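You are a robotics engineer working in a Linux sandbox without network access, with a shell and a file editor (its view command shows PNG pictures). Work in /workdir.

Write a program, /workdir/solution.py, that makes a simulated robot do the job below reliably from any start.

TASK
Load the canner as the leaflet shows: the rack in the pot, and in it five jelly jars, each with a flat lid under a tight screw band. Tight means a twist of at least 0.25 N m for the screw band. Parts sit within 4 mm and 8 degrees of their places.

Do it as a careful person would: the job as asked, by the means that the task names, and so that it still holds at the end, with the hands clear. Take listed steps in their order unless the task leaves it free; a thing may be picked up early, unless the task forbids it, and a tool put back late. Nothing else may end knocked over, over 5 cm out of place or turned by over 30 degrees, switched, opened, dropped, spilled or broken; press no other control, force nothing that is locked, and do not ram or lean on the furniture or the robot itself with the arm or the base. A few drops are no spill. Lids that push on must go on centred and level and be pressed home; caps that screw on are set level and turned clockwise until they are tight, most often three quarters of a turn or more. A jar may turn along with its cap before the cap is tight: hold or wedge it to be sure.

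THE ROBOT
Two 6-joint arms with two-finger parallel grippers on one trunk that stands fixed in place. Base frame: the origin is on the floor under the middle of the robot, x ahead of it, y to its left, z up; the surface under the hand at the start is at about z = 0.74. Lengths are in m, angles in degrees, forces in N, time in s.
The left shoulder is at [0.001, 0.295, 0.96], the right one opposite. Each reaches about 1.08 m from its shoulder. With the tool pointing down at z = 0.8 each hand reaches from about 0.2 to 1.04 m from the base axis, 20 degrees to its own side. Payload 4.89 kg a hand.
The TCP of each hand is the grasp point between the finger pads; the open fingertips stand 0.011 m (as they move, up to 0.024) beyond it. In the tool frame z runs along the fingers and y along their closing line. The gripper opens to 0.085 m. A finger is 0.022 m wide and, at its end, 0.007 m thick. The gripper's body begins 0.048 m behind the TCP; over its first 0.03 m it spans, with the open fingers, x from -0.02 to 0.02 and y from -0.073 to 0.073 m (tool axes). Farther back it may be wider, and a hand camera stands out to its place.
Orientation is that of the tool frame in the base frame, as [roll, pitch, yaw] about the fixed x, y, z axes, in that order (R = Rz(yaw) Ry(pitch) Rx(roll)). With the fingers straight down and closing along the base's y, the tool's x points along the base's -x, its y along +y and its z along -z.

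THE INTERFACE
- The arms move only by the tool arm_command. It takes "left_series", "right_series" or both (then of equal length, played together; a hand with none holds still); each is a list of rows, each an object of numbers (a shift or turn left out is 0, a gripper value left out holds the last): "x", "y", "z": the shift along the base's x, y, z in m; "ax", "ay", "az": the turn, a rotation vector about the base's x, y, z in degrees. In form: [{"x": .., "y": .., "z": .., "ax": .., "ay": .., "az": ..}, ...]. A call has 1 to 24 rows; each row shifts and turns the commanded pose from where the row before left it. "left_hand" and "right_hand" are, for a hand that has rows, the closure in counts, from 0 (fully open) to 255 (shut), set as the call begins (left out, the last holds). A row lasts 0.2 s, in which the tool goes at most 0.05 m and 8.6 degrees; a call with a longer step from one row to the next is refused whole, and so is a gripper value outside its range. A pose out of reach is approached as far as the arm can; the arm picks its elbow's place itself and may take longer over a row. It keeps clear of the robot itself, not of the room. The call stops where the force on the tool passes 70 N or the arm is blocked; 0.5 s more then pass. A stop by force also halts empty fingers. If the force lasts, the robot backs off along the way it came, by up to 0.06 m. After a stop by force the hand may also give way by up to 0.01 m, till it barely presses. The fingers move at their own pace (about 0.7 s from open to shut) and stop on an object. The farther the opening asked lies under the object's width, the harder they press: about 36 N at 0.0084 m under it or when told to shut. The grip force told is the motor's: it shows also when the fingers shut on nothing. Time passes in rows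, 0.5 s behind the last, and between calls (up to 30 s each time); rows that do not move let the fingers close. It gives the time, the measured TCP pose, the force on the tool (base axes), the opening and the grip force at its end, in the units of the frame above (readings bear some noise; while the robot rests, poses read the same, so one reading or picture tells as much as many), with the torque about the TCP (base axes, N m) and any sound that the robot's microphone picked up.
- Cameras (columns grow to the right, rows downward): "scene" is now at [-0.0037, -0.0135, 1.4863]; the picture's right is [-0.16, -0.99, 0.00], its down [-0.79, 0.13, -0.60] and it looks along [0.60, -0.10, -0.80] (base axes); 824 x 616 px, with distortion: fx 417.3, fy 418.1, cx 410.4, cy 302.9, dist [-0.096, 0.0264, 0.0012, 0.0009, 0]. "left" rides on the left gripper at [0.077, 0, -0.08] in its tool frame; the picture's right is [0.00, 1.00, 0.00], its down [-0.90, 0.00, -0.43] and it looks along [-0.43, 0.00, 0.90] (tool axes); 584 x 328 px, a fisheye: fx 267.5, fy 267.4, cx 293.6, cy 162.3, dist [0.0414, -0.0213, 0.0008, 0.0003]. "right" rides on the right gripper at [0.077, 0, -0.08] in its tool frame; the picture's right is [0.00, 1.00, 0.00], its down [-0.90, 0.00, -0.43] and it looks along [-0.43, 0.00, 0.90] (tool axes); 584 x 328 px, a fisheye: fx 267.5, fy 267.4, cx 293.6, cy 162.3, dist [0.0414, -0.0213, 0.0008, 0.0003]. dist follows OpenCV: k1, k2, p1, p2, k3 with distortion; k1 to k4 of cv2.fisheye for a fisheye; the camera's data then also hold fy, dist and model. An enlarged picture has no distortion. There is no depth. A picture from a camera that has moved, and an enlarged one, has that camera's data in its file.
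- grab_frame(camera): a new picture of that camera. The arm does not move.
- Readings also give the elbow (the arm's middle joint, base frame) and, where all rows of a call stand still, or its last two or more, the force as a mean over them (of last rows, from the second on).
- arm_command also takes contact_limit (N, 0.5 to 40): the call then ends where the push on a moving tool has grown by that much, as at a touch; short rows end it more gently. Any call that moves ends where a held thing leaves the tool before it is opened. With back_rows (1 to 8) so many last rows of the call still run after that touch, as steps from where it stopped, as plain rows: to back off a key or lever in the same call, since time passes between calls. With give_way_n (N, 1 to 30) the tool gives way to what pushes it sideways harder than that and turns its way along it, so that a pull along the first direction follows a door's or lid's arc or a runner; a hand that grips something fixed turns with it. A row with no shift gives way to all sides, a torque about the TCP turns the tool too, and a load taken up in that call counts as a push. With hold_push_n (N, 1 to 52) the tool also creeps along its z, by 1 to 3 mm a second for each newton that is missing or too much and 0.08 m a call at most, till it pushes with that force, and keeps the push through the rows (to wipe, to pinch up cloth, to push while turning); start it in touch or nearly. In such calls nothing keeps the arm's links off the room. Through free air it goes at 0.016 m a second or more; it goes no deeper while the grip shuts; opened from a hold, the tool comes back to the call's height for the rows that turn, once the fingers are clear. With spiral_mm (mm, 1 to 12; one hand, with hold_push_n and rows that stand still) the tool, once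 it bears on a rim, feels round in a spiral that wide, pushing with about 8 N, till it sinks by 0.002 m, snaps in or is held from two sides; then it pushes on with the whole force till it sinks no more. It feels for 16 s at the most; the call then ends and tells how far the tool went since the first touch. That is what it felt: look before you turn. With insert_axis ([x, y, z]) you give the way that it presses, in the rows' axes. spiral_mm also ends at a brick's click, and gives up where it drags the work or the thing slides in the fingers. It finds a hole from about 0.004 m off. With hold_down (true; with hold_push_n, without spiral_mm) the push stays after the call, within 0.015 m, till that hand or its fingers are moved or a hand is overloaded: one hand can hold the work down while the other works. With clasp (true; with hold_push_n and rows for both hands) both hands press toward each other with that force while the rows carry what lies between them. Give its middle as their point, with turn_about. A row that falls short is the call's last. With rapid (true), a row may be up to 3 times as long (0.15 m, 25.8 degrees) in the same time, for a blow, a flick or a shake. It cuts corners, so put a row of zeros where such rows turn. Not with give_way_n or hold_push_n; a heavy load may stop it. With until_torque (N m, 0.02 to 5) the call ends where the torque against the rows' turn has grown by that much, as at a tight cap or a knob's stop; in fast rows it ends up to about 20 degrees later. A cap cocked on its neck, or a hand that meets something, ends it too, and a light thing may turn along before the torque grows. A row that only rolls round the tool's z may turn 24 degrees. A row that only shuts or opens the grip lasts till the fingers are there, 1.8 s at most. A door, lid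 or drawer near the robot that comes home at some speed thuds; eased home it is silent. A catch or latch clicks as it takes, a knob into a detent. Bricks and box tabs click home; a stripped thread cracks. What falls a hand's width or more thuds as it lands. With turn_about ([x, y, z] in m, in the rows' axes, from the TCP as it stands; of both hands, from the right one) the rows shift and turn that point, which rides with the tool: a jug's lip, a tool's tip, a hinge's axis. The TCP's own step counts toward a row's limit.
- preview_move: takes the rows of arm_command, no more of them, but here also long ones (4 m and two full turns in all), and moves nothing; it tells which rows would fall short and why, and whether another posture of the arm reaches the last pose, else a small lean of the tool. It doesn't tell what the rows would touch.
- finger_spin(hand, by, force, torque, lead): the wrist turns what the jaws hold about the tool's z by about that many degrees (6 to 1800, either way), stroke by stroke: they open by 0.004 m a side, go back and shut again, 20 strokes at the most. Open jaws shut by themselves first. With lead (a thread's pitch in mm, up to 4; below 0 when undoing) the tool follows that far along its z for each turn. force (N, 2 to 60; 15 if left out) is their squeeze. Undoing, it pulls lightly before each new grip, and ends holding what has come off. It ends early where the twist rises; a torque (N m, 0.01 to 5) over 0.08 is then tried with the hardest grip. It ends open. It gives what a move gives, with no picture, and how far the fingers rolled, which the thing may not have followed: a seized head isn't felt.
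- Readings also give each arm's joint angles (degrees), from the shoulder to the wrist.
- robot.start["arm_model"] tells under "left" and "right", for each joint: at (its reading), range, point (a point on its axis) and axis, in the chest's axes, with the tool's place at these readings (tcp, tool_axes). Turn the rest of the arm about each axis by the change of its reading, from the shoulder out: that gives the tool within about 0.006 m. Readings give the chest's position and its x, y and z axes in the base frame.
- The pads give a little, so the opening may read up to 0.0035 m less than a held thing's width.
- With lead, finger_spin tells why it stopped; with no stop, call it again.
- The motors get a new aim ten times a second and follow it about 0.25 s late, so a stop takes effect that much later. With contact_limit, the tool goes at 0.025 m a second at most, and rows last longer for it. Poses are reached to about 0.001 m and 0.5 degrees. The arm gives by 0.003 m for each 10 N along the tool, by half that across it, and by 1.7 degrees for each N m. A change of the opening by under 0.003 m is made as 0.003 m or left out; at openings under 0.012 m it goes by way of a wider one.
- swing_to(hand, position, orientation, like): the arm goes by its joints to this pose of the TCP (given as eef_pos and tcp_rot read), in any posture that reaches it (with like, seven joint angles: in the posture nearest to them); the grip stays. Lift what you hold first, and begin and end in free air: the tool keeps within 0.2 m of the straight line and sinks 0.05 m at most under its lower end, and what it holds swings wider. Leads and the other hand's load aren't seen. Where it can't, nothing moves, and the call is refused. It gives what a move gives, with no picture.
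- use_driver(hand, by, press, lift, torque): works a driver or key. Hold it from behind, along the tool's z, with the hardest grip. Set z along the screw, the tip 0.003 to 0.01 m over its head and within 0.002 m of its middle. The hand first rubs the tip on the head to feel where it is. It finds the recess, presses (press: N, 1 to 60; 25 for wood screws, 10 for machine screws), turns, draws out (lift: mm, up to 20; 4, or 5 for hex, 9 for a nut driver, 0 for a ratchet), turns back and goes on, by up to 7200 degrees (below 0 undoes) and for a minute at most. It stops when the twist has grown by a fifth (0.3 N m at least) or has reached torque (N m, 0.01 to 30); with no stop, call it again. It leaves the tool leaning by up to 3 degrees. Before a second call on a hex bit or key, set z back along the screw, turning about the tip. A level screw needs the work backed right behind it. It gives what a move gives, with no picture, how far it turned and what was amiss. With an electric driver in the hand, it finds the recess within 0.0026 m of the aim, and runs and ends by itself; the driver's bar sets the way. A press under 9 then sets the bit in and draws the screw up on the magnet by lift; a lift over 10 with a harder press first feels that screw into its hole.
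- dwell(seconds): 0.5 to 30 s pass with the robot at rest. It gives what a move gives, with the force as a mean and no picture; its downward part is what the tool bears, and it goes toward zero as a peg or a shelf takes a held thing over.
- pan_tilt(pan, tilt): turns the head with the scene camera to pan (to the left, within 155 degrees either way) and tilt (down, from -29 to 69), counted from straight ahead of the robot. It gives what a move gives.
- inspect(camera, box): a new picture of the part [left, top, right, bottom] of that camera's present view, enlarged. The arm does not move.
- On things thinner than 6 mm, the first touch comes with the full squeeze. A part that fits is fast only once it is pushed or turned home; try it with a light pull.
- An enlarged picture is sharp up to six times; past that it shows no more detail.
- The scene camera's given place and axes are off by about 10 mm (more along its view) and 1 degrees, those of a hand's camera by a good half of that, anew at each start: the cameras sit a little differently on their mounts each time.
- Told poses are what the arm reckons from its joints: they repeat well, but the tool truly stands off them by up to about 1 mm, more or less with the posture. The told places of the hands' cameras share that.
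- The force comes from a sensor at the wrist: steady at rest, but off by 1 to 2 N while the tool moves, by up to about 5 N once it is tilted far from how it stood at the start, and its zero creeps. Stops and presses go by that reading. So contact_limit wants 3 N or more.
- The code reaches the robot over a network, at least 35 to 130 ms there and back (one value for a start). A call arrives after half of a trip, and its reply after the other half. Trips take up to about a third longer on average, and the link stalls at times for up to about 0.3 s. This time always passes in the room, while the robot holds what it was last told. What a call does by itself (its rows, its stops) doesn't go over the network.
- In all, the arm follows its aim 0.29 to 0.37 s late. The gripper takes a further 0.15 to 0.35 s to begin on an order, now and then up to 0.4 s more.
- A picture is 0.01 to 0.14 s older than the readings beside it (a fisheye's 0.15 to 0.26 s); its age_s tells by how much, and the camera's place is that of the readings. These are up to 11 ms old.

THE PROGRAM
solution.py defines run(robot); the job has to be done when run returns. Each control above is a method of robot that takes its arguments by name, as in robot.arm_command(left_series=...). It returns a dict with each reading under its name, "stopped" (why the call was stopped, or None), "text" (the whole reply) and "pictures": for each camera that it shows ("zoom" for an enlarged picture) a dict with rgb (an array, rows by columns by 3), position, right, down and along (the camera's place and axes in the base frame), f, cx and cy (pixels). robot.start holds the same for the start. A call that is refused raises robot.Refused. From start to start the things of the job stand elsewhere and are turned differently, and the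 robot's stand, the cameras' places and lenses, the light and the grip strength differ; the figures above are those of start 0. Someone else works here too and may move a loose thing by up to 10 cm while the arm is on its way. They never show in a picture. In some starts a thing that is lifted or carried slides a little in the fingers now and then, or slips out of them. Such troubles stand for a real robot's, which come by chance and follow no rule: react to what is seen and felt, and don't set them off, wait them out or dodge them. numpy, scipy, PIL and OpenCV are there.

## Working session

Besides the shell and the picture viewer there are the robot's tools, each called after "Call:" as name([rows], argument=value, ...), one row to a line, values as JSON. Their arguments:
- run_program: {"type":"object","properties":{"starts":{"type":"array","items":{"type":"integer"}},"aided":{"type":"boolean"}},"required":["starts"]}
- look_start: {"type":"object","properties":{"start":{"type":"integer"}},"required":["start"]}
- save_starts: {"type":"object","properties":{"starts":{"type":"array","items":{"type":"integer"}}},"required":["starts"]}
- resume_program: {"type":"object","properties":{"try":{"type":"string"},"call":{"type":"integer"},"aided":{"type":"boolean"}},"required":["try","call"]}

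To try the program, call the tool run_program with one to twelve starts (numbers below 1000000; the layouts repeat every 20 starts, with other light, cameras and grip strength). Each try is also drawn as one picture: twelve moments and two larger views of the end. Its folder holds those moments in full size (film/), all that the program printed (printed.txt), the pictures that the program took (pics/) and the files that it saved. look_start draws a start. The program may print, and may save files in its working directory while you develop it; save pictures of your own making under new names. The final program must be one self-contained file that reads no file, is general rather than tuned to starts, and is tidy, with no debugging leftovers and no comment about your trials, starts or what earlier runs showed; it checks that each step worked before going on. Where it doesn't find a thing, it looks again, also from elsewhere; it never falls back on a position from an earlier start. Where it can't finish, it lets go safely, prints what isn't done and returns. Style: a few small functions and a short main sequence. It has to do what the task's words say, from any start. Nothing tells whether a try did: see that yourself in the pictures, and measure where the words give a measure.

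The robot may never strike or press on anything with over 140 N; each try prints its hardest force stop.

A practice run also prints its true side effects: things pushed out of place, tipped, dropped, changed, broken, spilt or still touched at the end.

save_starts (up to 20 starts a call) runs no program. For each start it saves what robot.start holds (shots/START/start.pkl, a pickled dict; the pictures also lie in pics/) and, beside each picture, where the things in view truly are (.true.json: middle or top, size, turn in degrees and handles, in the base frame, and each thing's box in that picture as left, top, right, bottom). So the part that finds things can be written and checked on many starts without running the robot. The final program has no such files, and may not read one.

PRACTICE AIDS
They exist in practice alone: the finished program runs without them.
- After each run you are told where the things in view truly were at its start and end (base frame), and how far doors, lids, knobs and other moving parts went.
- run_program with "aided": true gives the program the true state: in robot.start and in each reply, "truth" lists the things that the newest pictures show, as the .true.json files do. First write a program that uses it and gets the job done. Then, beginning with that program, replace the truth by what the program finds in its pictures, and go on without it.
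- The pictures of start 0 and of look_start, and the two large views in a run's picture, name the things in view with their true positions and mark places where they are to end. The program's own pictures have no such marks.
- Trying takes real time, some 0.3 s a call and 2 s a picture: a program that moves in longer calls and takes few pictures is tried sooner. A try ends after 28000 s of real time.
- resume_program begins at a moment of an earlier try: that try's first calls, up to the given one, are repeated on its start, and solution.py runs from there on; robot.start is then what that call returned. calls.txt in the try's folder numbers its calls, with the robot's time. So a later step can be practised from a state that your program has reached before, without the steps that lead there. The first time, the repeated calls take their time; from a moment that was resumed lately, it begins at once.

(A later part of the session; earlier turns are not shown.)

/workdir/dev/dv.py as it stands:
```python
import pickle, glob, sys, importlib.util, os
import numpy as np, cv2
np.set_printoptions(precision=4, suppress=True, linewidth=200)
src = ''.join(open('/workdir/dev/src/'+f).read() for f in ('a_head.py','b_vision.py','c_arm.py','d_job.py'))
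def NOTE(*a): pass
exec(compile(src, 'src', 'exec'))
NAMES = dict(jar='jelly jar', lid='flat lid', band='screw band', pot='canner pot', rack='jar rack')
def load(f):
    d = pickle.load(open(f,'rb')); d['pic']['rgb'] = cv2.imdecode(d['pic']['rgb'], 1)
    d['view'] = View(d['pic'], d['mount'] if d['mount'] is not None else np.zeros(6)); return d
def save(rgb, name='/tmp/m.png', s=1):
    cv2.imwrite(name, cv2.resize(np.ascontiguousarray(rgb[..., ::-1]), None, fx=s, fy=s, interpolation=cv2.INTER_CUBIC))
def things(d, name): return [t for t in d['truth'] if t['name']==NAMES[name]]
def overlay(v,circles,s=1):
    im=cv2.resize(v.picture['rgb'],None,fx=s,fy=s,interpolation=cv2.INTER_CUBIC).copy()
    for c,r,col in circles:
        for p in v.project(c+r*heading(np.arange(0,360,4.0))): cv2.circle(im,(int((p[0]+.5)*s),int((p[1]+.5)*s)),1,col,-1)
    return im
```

```bash
cd /workdir/runs/025_start32; grep -n "" log.txt | sed -n '/^[0-9]*: 1[0-9][0-9] /,$p' | cut -c1-260 | head -150
```

```text
145: 100  152.5 r 12 {'hand': 40} [0.6172, -0.5175, 0.9252] d [-0.7 -0.1  0.2] [179.9, -8.2, -38.3] F [0.1, 0.1, 0.3] T [-0.01, 0.04, 0.0] w 0.0715 0.0   
146: 101 PIC right grab put_five/place/approach
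147:  # plan jar 3 [ 0.5844 -0.4775  0.807 ] [144.  -8.] [180.  -8.]
148: 102  154.1 r 3 {'hand': 40} [0.5844, -0.4765, 0.9247] d [ 0.9  0.3 -0.3] [179.9, -8.1, -35.8] F [0.1, -0.7, 0.4] T [0.1, 0.0, 0.02] w 0.0715 0.1   
149: 103  155.5 r 3  [0.5826, -0.4772, 0.8549] d [-0.9 -0.4 -0. ] [-179.7, -7.7, -36.4] F [-0.8, -0.2, 0.7] T [0.02, -0.1, 0.03] w 0.0715 0.1   
150: 104 PIC right insp put_five/place/approach
151:     fit jar  [ 0.5889 -0.4782  0.807 ] sup 0.75 spot [] err(away,side,z) [-0.   0.2  0. ] tilt 0
152: 105  156.9 r 2 {'hand': 40} [0.5883, -0.4779, 0.8399] d [ 0.3 -0.4 -0. ] [179.8, -8.0, -35.8] F [-0.4, -0.1, 0.6] T [0.03, -0.04, 0.02] w 0.0715 0.1   
153: 106  159.5 r 9 {'contact_limit': 4} [0.5884, -0.4771, 0.8054] d [0.4 0.4 0.5] [179.9, -8.0, -35.8] F [-0.5, -0.1, 0.5] T [0.02, -0.07, 0.02] w 0.0715 0.0   
154: 107  161.1 r 1 {'hand': 112} [0.5884, -0.4772, 0.8054] d [ 0.  -0.1  0. ] [179.8, -8.0, -35.9] F [-0.63, -0.46, 0.53] T [0.02, 0.05, 0.01] w 0.0567 18.1   
155: 108  162.7 r 4  [0.5879, -0.4771, 0.9249] d [-0.5  0.1 -0.1] [-179.9, -8.2, -35.9] F [-0.4, -0.2, -2.4] T [0.02, -0.05, 0.0] w 0.0567 18.2   
156: 109  166.2 r 14  [0.858, 0.0094, 0.9244] d [-0.7  0.1 -0.6] [-179.8, -7.8, -0.3] F [-0.4, -0.7, -2.2] T [0.09, -0.03, 0.02] w 0.0567 17.8   
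157: 110 PIC right insp place/settle/set_down
158:     fit jar {'free_height': True} [0.8584 0.0097 0.9253] sup 0.79 spot [] err(away,side,z) [ 0.6  0.4 -0.7] tilt 0
159:  # in hand [-0.7  0.3 -1.2]
160: 111 PIC right grab place/settle/set_down
161:     fit pot  [0.7825 0.0099 0.841 ] sup 0.44 spot [] err(away,side,z) [-1.5  0.1  0.5] tilt 0
162:     fit rack [0.7812 0.0107 0.754 ] 143.0 64 err [ 0.2 -0.3  0. ] -0.0
163: 112  168.6 r 3  [0.859, 0.0083, 0.8543] d [ 0.3 -0.8  0.2] [-179.8, -7.8, -0.3] F [-0.5, -0.3, -1.7] T [0.04, -0.05, 0.01] w 0.0567 17.7   
164: 113  172.2 r 15 {'contact_limit': 4} [0.8591, 0.0094, 0.8196] d [0.4 0.3 5.5] [179.8, -7.8, -0.2] F [-0.3, 0.0, -1.0] T [0.02, -0.06, 0.01] w 0.0567 17.7 stopped in row 15 (right hand): the force on the tool changed by as much as was asked; the commanded 
165:  # left [ 0.4  0.3 -0.5]
166: 114  173.6 r 1 {'hand': 40} [0.8591, 0.0094, 0.8197] d [0.  0.  0.1] [179.7, -7.8, -0.2] F [-0.42, -0.14, 0.27] T [0.02, -0.04, 0.01] w 0.0715 0.0   
167: 115  175.1 r 4  [0.8595, 0.0095, 0.9242] d [ 0.4  0.1 -0.8] [-179.9, -8.0, -0.3] F [-0.3, -0.4, 0.5] T [0.03, -0.03, -0.01] w 0.0715 0.0   
168: 116 PIC right insp put_five/place/settle
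169:     fit jar  [0.8603 0.0092 0.821 ] sup 0.77 spot [] err(away,side,z) [-0.3  0.8 -0. ] tilt 0
170:  # placed [ 1.1 -0.1  0. ]
171: 117 PIC right grab place/settle/STATE
172:   TRUE jar [0.86, 0.01, 0.793] y-35 t0 | pot [0.781, 0.01, 0.79] y-91 t0 | rack [0.781, 0.011, 0.814] y53 t0 
173: 118  181.1 r 24 {'hand': 40} [0.7342, -0.2642, 0.9247] d [ 0.6 -0.4 -0. ] [179.9, -5.3, 170.6] F [0.1, 0.0, 0.1] T [0.0, 0.01, 0.0] w 0.0715 0.0   
174: 119  184.7 r 14 {'hand': 40} [0.6666, -0.4121, 0.9249] d [ 0.6  0.1 -0.1] [-179.9, -4.0, 68.1] F [-0.1, -0.1, 0.4] T [0.01, 0.0, 0.0] w 0.0715 0.1   
175: 120 PIC right grab put_five/place/approach
176:  # plan jar 4 [ 0.635 -0.38   0.807] [-109.   -4.] [-110.   -4.]
177: 121  186.0 r 2 {'hand': 40} [0.6348, -0.3806, 0.9246] d [-0.  -0.1 -0.4] [-180.0, -4.0, 70.6] F [0.0, -0.5, 0.3] T [0.08, -0.01, 0.0] w 0.0715 0.0   
178: 122  187.4 r 3  [0.6348, -0.3806, 0.855] d [-0.  -0.1  0. ] [-180.0, -4.0, 70.6] F [0.0, -0.6, 0.7] T [0.09, 0.0, 0.02] w 0.0715 0.0   
179: 123 PIC right insp put_five/place/approach
180:     fit jar  [ 0.6342 -0.3787  0.807 ] sup 0.57 spot [] err(away,side,z) [0.6 0.4 0. ] tilt 0
181: 124  188.8 r 2 {'hand': 40} [0.6339, -0.3794, 0.8405] d [-0.1 -0.1  0.5] [179.9, -4.0, 70.6] F [-0.1, -0.4, 0.8] T [0.04, -0.02, 0.0] w 0.0715 0.0   
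182: 125  191.4 r 9 {'contact_limit': 4} [0.634, -0.3794, 0.8051] d [ 0.  -0.1  0.1] [-180.0, -4.0, 70.6] F [-0.2, -0.2, 0.5] T [0.02, -0.02, 0.0] w 0.0715 0.1   
183: 126  192.8 r 1 {'hand': 112} [0.634, -0.3794, 0.8051] d [0. 0. 0.] [-180.0, -4.0, 70.6] F [-0.23, -0.2, 0.76] T [0.09, -0.02, 0.0] w 0.058 20.0   
184: 127  194.3 r 4  [0.6346, -0.3796, 0.9248] d [ 0.6 -0.2 -0.2] [-180.0, -4.0, 70.6] F [-0.4, -0.1, -2.3] T [0.01, -0.05, -0.02] w 0.058 19.4   
185: 128  197.7 r 13  [0.806, 0.0846, 0.9245] d [-0.4  0.7 -0.5] [180.0, -3.9, 70.6] F [-0.3, -0.6, -2.4] T [0.08, -0.04, -0.01] w 0.058 19.7   
186: 129 PIC right insp place/settle/set_down
187:     fit jar {'free_height': True} [0.8066 0.0861 0.9265] sup 0.75 spot [] err(away,side,z) [-0.4  0.5  0.5] tilt 0
188:  # in hand [ 0.4  1.  -0. ]
189: 130 PIC right grab place/settle/set_down
190:     fit pot  [0.782  0.0117 0.841 ] sup 0.37 spot [] err(away,side,z) [-2.   0.3  0.5] tilt 0
191:     fit rack [0.7845 0.0114 0.754 ] 144.3 51 err [3.5 0.4 0. ] 1.3
192: 131  200.1 r 3  [0.8079, 0.0836, 0.8537] d [ 0.3 -0.6  0.7] [-180.0, -4.0, 70.6] F [-0.4, -0.5, -2.0] T [0.06, -0.05, 0.0] w 0.058 19.7   
193: 132  203.6 r 15 {'contact_limit': 4} [0.8077, 0.0845, 0.8192] d [0.1 0.3 6.2] [-180.0, -4.0, 70.6] F [-0.4, -0.3, -2.0] T [0.04, -0.08, 0.0] w 0.058 19.5 stopped in row 14 (right hand): the force on the tool changed by as much as was asked; the commanded 
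194:  # left [0.1 0.3 0.2]
195: 133  205.0 r 1 {'hand': 40} [0.8077, 0.0845, 0.8192] d [0. 0. 0.] [-180.0, -4.0, 70.6] F [-0.48, -0.27, -0.22] T [0.03, -0.06, 0.0] w 0.0723 0.1   
196: 134  206.5 r 4  [0.8049, 0.0825, 0.9249] d [-0.3 -0.3 -0.1] [-180.0, -4.0, 70.6] F [-0.5, 0.0, 0.4] T [0.0, -0.06, -0.03] w 0.0723 0.2   
197: 135 PIC right insp put_five/place/settle
198:     fit jar  [0.8087 0.0856 0.821 ] sup 0.69 spot [] err(away,side,z) [ 0.2  0.8 -0. ] tilt 0
199:  # placed [ 0.4 -0.1  0. ]
200: 136 PIC right grab place/settle/STATE
201:   TRUE jar [0.808, 0.086, 0.793] y-113 t0 | pot [0.781, 0.01, 0.79] y-91 t0 | rack [0.782, 0.011, 0.814] y53 t0 
202: 137  210.8 r 16  [0.4493, -0.4197, 1.1004] d [-0.7  0.3  0.4] [-180.0, 0.3, 179.8] F [-0.3, -0.3, 0.2] T [0.04, -0.04, 0.0] w 0.0723 0.0   
203: 139 PIC scene grab place/search/overviews
204: 140  216.7 r 13 {'hand': 70} [0.9158, -0.4253, 0.9251] d [-0.5 -0.2  0.1] [-179.8, 0.0, 165.5] F [-0.5, -0.1, 0.5] T [0.01, -0.07, 0.0] w 0.0624 0.0   
205: 141 PIC right grab put_five/place/approach
206:  # plan lid 0 [ 0.8821 -0.3954  0.764 ] [-13.   0.] [-14.   0.]
207: 142  218.3 r 3 {'hand': 70} [0.8825, -0.3958, 0.9252] d [ 0.4 -0.4  0.2] [179.8, -0.1, 167.4] F [0.0, -0.4, 0.5] T [0.06, 0.0, 0.01] w 0.0624 0.1   
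208: 143  219.9 r 4  [0.8822, -0.3958, 0.81] d [ 0.1 -0.4  0. ] [179.8, -0.2, 167.4] F [0.1, -0.2, 0.9] T [0.03, 0.02, 0.01] w 0.0624 0.1   
209: 144 PIC right insp put_five/place/approach
210:     fit lid  [ 0.8797 -0.3933  0.764 ] sup 1.00 spot [] err(away,side,z) [0.5 0.9 0. ] tilt 0
211: 145  221.2 r 2 {'hand': 70} [0.88, -0.3931, 0.7954] d [0.3 0.2 0.4] [-179.7, 0.0, 167.4] F [-0.3, -0.1, 0.8] T [0.03, -0.04, 0.02] w 0.0624 0.1   
212: 146  223.0 r 5 {'contact_limit': 4} [0.8796, -0.3932, 0.7796] d [-0.1  0.1 -0.4] [-179.7, 0.0, 167.4] F [-0.2, -0.2, 0.5] T [0.03, -0.04, 0.0] w 0.0624 0.0   
213: 147  228.8 r 1 {'hand': 109} [0.8797, -0.3932, 0.7799] d [0.1 0.  0.3] [179.8, 0.3, 167.4] F [-0.11, -0.47, 0.6] T [0.07, -0.05, 0.01] w 0.0512 3.5   
214: 148  230.5 r 5  [0.8795, -0.3929, 0.9255] d [-0.2  0.3  0.5] [179.8, 0.3, 167.4] F [-0.1, -0.2, 0.1] T [0.02, -0.01, -0.01] w 0.0512 2.6   
215: 149  231.9 r 1 {'hand': 70} [0.8794, -0.3929, 0.9249] d [-0.1  0.  -0.6] [-179.7, 0.4, 167.4] F [-0.16, -0.26, 0.18] T [0.04, -0.01, -0.01] w 0.0619 0.1  ['heard'] 
216:  # trouble place the lid slipped out
217: 150  235.1 r 12  [0.4502, -0.4202, 1.0996] d [ 0.2 -0.2 -0.4] [179.7, -0.2, -180.0] F [0.1, 0.0, -0.1] T [0.0, 0.01, -0.02] w 0.0619 0.1   
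218: 151  238.4 l 13  [0.7804, 0.0105, 1.0004] d [ 0.2 -0.2  0.4] [179.9, -0.1, 179.1] F [0.1, 0.9, 0.2] T [-0.13, 0.01, -0.01] w 0.0601 0.1   
219: 152 PIC left grab place_again/survey/look_from
220:     fit pot {'window': 0.015} [0.7803 0.0111 0.841 ] sup 0.52 spot [1.67] err(away,side,z) [-0.6  1.1  0.5] tilt 0
221:     handles 89.0 err 0
222:     fit rack [0.7809 0.0115 0.754 ] 143.2 107 err [-1.1  0.5  0. ] 0.2
223: 153  240.2 l 4  [0.7186, 0.0587, 0.9254] d [0.1 0.5 0.4] [-179.9, -0.1, 161.4] F [-0.2, 0.3, 0.2] T [-0.03, -0.04, 0.0] w 0.0601 0.0   
224: 154 PIC left insp put_five/place_again/look_from
225:     fit lid FAILS near [0.7185 0.0582 0.834 ] sup 0.29
226: 155  243.5 l 12  [0.4501, 0.4197, 1.1001] d [ 0.1 -0.3  0.1] [179.9, 0.1, 180.0] F [-0.2, 0.0, 0.0] T [0.0, -0.05, -0.02] w 0.0601 0.0   
227: 156  246.9 r 13 {'hand': 70} [0.9235, -0.3339, 0.9249] d [ 1.   0.5 -0.1] [-179.9, -0.1, 161.7] F [-0.4, -0.2, 0.9] T [0.02, -0.05, 0.0] w 0.0619 0.0   
228: 157 PIC right grab place_again/place/approach
229:  # plan lid 0 [ 0.8883 -0.3088  0.764 ] [-62.   0.] [-18.   0.]
230: 158  249.3 r 7 {'hand': 70} [0.8877, -0.3087, 0.9254] d [-0.6  0.1  0.4] [180.0, 0.1, 118.2] F [0.0, -0.4, 0.4] T [0.05, 0.0, -0.01] w 0.0619 0.1   
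231: 159  250.9 r 4  [0.8883, -0.3088, 0.8093] d [-0.  -0.  -0.7] [-179.9, 0.0, 118.7] F [-0.2, -0.5, 0.3] T [0.07, -0.02, 0.0] w 0.0619 0.0   
232: 160 PIC right insp place_again/place/approach
233:     fit lid  [ 0.8865 -0.3086  0.764 ] sup 1.00 spot [] err(away,side,z) [-0.2  0.6  0. ] tilt 0
234: 161  252.2 r 2 {'hand': 70} [0.8867, -0.3088, 0.7959] d [ 0.2 -0.2  0.9] [-179.8, 0.0, 118.3] F [0.0, -0.5, 0.3] T [0.07, 0.0, 0.01] w 0.0619 0.1   
235: 162  253.9 r 5 {'contact_limit': 4} [0.8865, -0.3089, 0.7796] d [ 0.  -0.3 -0.4] [179.7, 0.2, 118.3] F [-0.3, -0.1, 0.8] T [0.0, -0.04, -0.01] w 0.0619 0.2   
236: 163  259.7 r 1 {'hand': 109} [0.8865, -0.3089, 0.7797] d [0.  0.  0.1] [179.7, 0.2, 118.3] F [-0.33, -0.21, 0.69] T [0.02, -0.05, -0.01] w 0.0507 3.1   
237: 164  261.5 r 5  [0.8867, -0.3087, 0.9249] d [ 0.2  0.2 -0.1] [180.0, 0.0, 118.3] F [0.1, -0.4, -0.3] T [0.04, 0.02, -0.02] w 0.0507 3.4   
238: 165  264.5 r 11  [0.7186, 0.0584, 0.9242] d [ 0.1  0.2 -0.8] [179.9, 0.0, 161.6] F [0.2, -0.7, 0.0] T [0.09, 0.03, -0.02] w 0.0507 3.3   
239: 166 PIC right insp place/settle/set_down
240:     fit lid {'free_height': True} [0.7195 0.0589 0.9087] sup 1.00 spot [] err(away,side,z) [ 0.2  1.1 -0.3] tilt 0
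241:  # in hand [0.9 0.5 0.5]
242:     fit jar  [0.7197 0.0587 0.821 ] sup 0.60 spot [] err(away,side,z) [ 0.5  0.9 -0. ] tilt 0
243: 167  266.1 r 3  [0.7186, 0.058, 0.8588] d [-0.2 -0.1  0.3] [179.8, 0.0, 161.5] F [-0.3, 0.1, 0.6] T [-0.02, -0.02, -0.01] w 0.0507 3.5   
244: 168  268.0 r 7 {'contact_limit': 4} [0.7188, 0.0582, 0.8482] d [-0.   0.1  4.7] [-179.7, 0.1, 161.5] F [-0.4, -0.1, -2.5] T [0.01, -0.05, 0.0] w 0.0507 3.4 stopped in row 6 (right hand): the force on the tool changed by as much as was asked; the commanded
245:  # left [-0.   0.1 -1.3]
246: 169  269.6 r 1 {'hand': 70} [0.719, 0.0581, 0.8502] d [ 0.2 -0.1  2. ] [-179.7, 0.2, 161.5] F [-0.34, -0.34, -0.93] T [0.03, 0.0, 0.0] w 0.0619 0.0   
247: 170  271.0 r 3  [0.7187, 0.0582, 0.925] d [-0.3  0.1  0. ] [179.9, -0.1, 161.5] F [0.2, -0.4, 0.0] T [0.05, 0.04, -0.01] w 0.0619 0.0   
248: 171 PIC right insp place_again/place/settle
249:     fit lid  [0.7196 0.0585 0.834 ] sup 0.99 spot [] err(away,side,z) [0.4 0.7 0. ] tilt 0
250:  # placed [-0.1 -0.1  0. ]
251: 172 PIC right grab place/settle/STATE
252:   TRUE jar [0.719, 0.058, 0.793] y-87 t0 | lid [0.719, 0.058, 0.833] y-52 t0 | pot [0.781, 0.01, 0.79] y-91 t0 | rack [0.782, 0.011, 0.814] y53 t0 
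253: 173  274.1 r 10 {'hand': 70} [0.9282, -0.2465, 0.9252] d [-0.5 -0.8  0.2] [-179.8, 0.0, -162.4] F [-0.1, -0.3, 0.2] T [0.03, -0.01, -0.01] w 0.0619 0.0   
254: 174 PIC right grab put_five/place/approach
255:  # plan lid 1 [ 0.8945 -0.2221  0.764 ] [14.  0.] [15.  0.]
256: 175  275.5 r 2 {'hand': 70} [0.8949, -0.2218, 0.925] d [0.4 0.3 0. ] [179.8, 0.1, -165.5] F [-0.1, -0.4, 0.2] T [0.07, -0.01, -0.01] w 0.0619 0.1   
257: 176  277.1 r 4  [0.8947, -0.2222, 0.8098] d [ 0.2 -0.1 -0.2] [-179.8, 0.0, -165.5] F [-0.3, 0.2, 0.1] T [-0.03, -0.04, 0.0] w 0.0616 0.1   
258: 177 PIC right insp put_five/place/approach
259:     fit lid  [ 0.8941 -0.2238  0.764 ] sup 1.00 spot [] err(away,side,z) [ 1.1 -0.   0. ] tilt 0
260: 178  278.4 r 2 {'hand': 70} [0.8937, -0.2236, 0.7957] d [-0.4  0.2  0.7] [179.8, 0.0, -165.9] F [-0.5, -0.1, 0.7] T [0.01, -0.07, 0.0] w 0.0619 0.1   
261: 179  280.1 r 5 {'contact_limit': 4} [0.8947, -0.224, 0.7791] d [ 0.6 -0.2 -0.9] [179.9, 0.0, -165.9] F [0.2, -0.4, 0.2] T [0.05, 0.04, 0.0] w 0.0616 0.1   
262: 180  285.9 r 1 {'hand': 109} [0.8947, -0.2239, 0.7792] d [0.  0.1 0.1] [179.9, 0.0, -165.9] F [0.06, -0.37, 0.61] T [0.05, 0.02, 0.0] w 0.0515 5.0   
263: 181  287.7 r 5  [0.8942, -0.224, 0.9254] d [-0.5 -0.1  0.4] [-179.6, -0.1, -165.9] F [-0.1, 0.0, 0.0] T [0.0, -0.01, -0.02] w 0.0515 5.0   
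264: 182  289.9 r 7  [0.7168, -0.033, 0.9245] d [-0.3  0.4 -0.5] [-180.0, 0.2, -164.5] F [0.2, -0.3, 0.1] T [0.04, 0.02, 0.0] w 0.0515 4.3   
265: 183 PIC right insp place/settle/set_down
266:     fit lid {'free_height': True} [ 0.7159 -0.0322  0.9093] sup 1.00 spot [] err(away,side,z) [0.1 0.8 0.3] tilt 0
267:  # in hand [-0.9  0.8  0.8]
268:     fit jar  [ 0.7182 -0.0327  0.821 ] sup 0.58 spot [] err(away,side,z) [ 0.5  1.2 -0. ] tilt 0
269: 184  291.8 r 3  [0.7194, -0.0337, 0.8575] d [ 0.2 -0.2 -0.7] [-180.0, 0.1, -164.5] F [-0.6, -0.1, 0.4] T [0.02, -0.06, -0.01] w 0.0515 4.6   
270: 185  293.6 r 6 {'contact_limit': 4} [0.7193, -0.0335, 0.8486] d [0.1 0.  5.4] [-180.0, 0.2, -164.5] F [0.0, -0.3, 0.3] T [0.04, 0.0, -0.01] w 0.0515 3.9 stopped in row 6 (right hand): the force on the tool changed by as much as was asked; the commanded   
271:  # left [ 0.1  0.  -0.6]
272: 186  295.1 r 1 {'hand': 70} [0.7193, -0.0334, 0.8489] d [0.  0.1 0.3] [-180.0, 0.2, -164.5] F [-0.17, -0.33, 0.23] T [0.04, -0.06, -0.01] w 0.0619 0.1   
273: 187  296.5 r 3  [0.7194, -0.0335, 0.9251] d [ 0.1 -0.1  0.1] [-180.0, 0.2, -164.5] F [-0.4, -0.6, -0.3] T [0.08, -0.05, -0.02] w 0.0619 0.0   
274: 188 PIC right insp put_five/place/settle
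275:     fit lid  [ 0.7182 -0.033   0.834 ] sup 1.00 spot [] err(away,side,z) [0.5 0.9 0. ] tilt 0
276:  # placed [-0.  -0.3  0. ]
277: 189 PIC right grab place/settle/STATE
278:   TRUE jar [0.718, -0.034, 0.793] y-42 t0 | lid [0.718, -0.034, 0.833] y-93 t0 | pot [0.781, 0.01, 0.79] y-91 t0 | rack [0.782, 0.011, 0.814] y53 t0 
279: 190  299.6 r 10 {'hand': 70} [0.832, -0.3737, 0.9249] d [ 0.3 -0.1 -0.1] [179.9, -0.1, 128.6] F [-0.6, -0.4, 0.0] T [0.06, -0.07, -0.01] w 0.0619 0.0   
280: 191 PIC right grab put_five/place/approach
281:  # plan lid 2 [ 0.8739 -0.3748  0.764 ] [-51.   0.] [-54.   0.]
282: 192  301.0 r 2 {'hand': 70} [0.8733, -0.3753, 0.9253] d [-0.6 -0.5  0.3] [179.9, -0.1, 128.6] F [-0.3, 0.0, 0.4] T [-0.01, -0.04, -0.01] w 0.0619 0.0   
283: 193  302.6 r 4  [0.8744, -0.3744, 0.81] d [0.5 0.4 0. ] [-179.8, 0.3, 128.6] F [-0.5, -0.5, 0.2] T [0.07, -0.06, 0.0] w 0.0619 0.0   
284: 194 PIC right insp put_five/place/approach
285:     fit lid  [ 0.876  -0.3778  0.764 ] sup 0.46 spot [] err(away,side,z) [ 2.1 -0.3  2. ] tilt 23
286: 195  303.9 r 2 {'hand': 70} [0.8758, -0.3779, 0.795] d [-0.2 -0.1  0. ] [179.9, -0.1, 128.6] F [-0.5, 0.2, 0.5] T [-0.04, -0.06, 0.0] w 0.0619 0.0   
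287: 196  305.7 r 5 {'contact_limit': 4} [0.876, -0.3777, 0.7797] d [ 0.   0.1 -0.3] [179.9, 0.0, 128.6] F [-0.2, -0.6, 0.5] T [0.08, -0.02, 0.0] w 0.0619 0.1   
288: 197  307.2 r 1 {'hand': 109} [0.876, -0.3777, 0.7797] d [0. 0. 0.] [179.9, 0.0, 128.6] F [0.01, -0.4, 0.56] T [0.03, 0.02, 0.0] w 0.0491 0.1   
289: 198  308.6 r 1 {'hand': 70} [0.876, -0.3777, 0.7797] d [0. 0. 0.] [179.8, 0.0, 128.6] F [0.01, -0.37, 0.54] T [0.05, -0.01, 0.0] w 0.0619 0.1   
290:  # trouble place the jaws missed the lid
291: 199  310.4 r 5  [0.8764, -0.3777, 0.9253] d [0.4 0.  0.3] [-179.8, -0.3, 128.6] F [0.0, -1.3, -0.1] T [0.18, 0.01, -0.02] w 0.0619 0.0   
292: 200  313.6 r 12  [0.4497, -0.419, 1.1002] d [-0.3  1.   0.2] [-179.9, 0.2, -179.7] F [0.0, -0.3, 0.2] T [0.05, 0.01, -0.01] w 0.0619 0.1   
293: 201  317.1 r 14  [0.7795, 0.011, 0.9995] d [-0.9 -0.1 -0.5] [-179.8, -0.2, 178.8] F [-0.6, -0.7, 1.0] T [0.09, -0.07, -0.01] w 0.0619 0.0   
294: 202 PIC right grab place_again/survey/look_from
```

```bash
cd /workdir/dev; grep -n -A3 "insp" ../runs/025_start29/log.txt | tail -30 | cut -c1-200; cat > c1.py <<'E'
from dv import *
ims=[]
for f,name,c in [('025_start29/v0268','band',(0.539,0.163,0.756)),('025_start29/v0423','band',(0.53,0.215,0.756)),('025_start29/v0418','band',(0.53,0.215,0.756)),('025_start32/v0144','lid',(0.88,-0.393,0.76)),('025_start32/v0194','lid',(0.876,-0.378,0.76)),('025_start32/v0191','lid',(0.876,-0.378,0.76))]:
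    d=load('../runs/'+f+'.pkl'); v=d['view']; c=np.array(c)
    T=things(d,name)
    t=min(T,key=lambda t:np.linalg.norm(np.array(t['centre'])-c)) if T else None
    print(f,d['pic']['rgb'].shape,d['zoom'],t)
    ims.append(cv2.resize(d['pic']['rgb'],(560,560)))
save(np.vstack([np.hstack(ims[:3]),np.hstack(ims[3:])]))
E
python3 c1.py
```

```text
--
588: 395 PIC left insp place_again/place/approach
589-     fit band FAILS near [0.53  0.215 0.756] sup 0.61
590- 396  532.4 l 4  [0.5297, 0.2152, 0.9251] d [-0.2  0.4  0.1] [-180.0, -0.1, 166.5] F [0.4, 0.4, -0.7] T [-0.06, 0.07, -0.02] w 0.07 0.0   
591- 397  533.6 l 2 {'hand': 46} [0.5298, 0.2152, 0.925] d [-0.2  0.2  0. ] [-180.0, -0.2, 166.5] F [0.1, 0.4, -0.8] T [-0.04, 0.03, -0.02] w 0.07 0.0   
--
595: 400 PIC left insp place_again/place/approach
596-     fit band FAILS near [0.53  0.215 0.756] sup 0.61
597-  # trouble place_again the band does not stay in its place
598- 401  536.9 l 4  [0.5308, 0.2149, 0.9252] d [0.6 0.  0.2] [180.0, 0.4, 166.5] F [0.4, 1.0, -0.9] T [-0.14, 0.07, -0.01] w 0.07 0.0   
--
606: 406 PIC right insp put_five/place_again/look_from
607-     fit lid  [ 0.6954 -0.0373  0.834 ] sup 0.99 spot [1.75] err(away,side,z) [0.6 0.5 0. ] tilt 0
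608-  # banded [0.0155]
609- 407  547.4 r 12  [0.4498, -0.42, 1.0994] d [-0.2  0.  -0.6] [-179.8, -0.1, 179.9] F [0.4, -0.6, -1.3] T [0.11, 0.05, -0.04] w 0.0703 0.0   
--
615: 413 PIC left insp place_again/place/approach
616-     fit band FAILS near [0.53   0.2125 0.756 ] sup 0.61
617- 414  554.5 l 4  [0.5301, 0.2129, 0.9246] d [-0.3  0.2 -0.4] [180.0, -0.2, 171.1] F [1.0, 0.4, -1.0] T [-0.06, 0.15, -0.02] w 0.07 0.1   
618- 415  555.6 l 2 {'hand': 46} [0.5301, 0.2126, 0.9252] d [0.1 0.1 0.2] [-180.0, 0.1, 171.4] F [0.9, 0.4, -0.6] T [-0.05, 0.14, -0.02] w 0.07 0.0   
--
622: 418 PIC left insp place_again/place/approach
623-     fit band FAILS near [0.53  0.215 0.756] sup 0.63
624- 419  559.0 l 4  [0.53, 0.2152, 0.9256] d [-0.2  0.3  0.6] [179.9, 0.0, 166.5] F [0.8, 0.8, -1.3] T [-0.11, 0.12, -0.02] w 0.07 0.0   
625- 420  560.1 l 2 {'hand': 46} [0.53, 0.2141, 0.9244] d [ 0.  -0.9 -0.6] [179.9, 0.0, 166.5] F [0.6, 0.6, -1.0] T [-0.08, 0.11, -0.01] w 0.07 0.0   
--
629: 423 PIC left insp place_again/place/approach
630-     fit band FAILS near [0.53  0.215 0.756] sup 0.62
631-  # trouble place_again the band does not stay in its place
632- 424  563.5 l 4  [0.5301, 0.2154, 0.9247] d [ 0.2  0.3 -0.3] [-179.7, 0.2, 161.6] F [0.8, 0.9, -1.0] T [-0.11, 0.13, -0.02] w 0.07 0.0   
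025_start29/v0268 (584, 584, 3) True {'name': 'screw band', 'centre': [0.538, 0.162, 0.748], 'size': [0.059, 0.059, 0.016], 'yaw': -89.0, 'tilt': 0, 'foot_top_z': [0.74, 0.756]}
025_start29/v0423 (584, 584, 3) True None
025_start29/v0418 (584, 584, 3) True None
025_start32/v0144 (584, 584, 3) True {'name': 'flat lid', 'centre': [0.879, -0.394, 0.763], 'size': [0.052, 0.052, 0.002], 'yaw': -95.0, 'tilt': 0, 'foot_top_z': [0.762, 0.764]}
025_start32/v0194 (584, 584, 3) True {'name': 'flat lid', 'centre': [0.875, -0.376, 0.761], 'size': [0.052, 0.052, 0.002], 'yaw': -93.0, 'tilt': 23, 'foot_top_z': [0.748, 0.774]}
025_start32/v0191 (328, 584, 3) False {'name': 'flat lid', 'centre': [0.875, -0.376, 0.761], 'size': [0.052, 0.052, 0.002], 'yaw': -93.0, 'tilt': 23, 'foot_top_z': [0.748, 0.774]}
```

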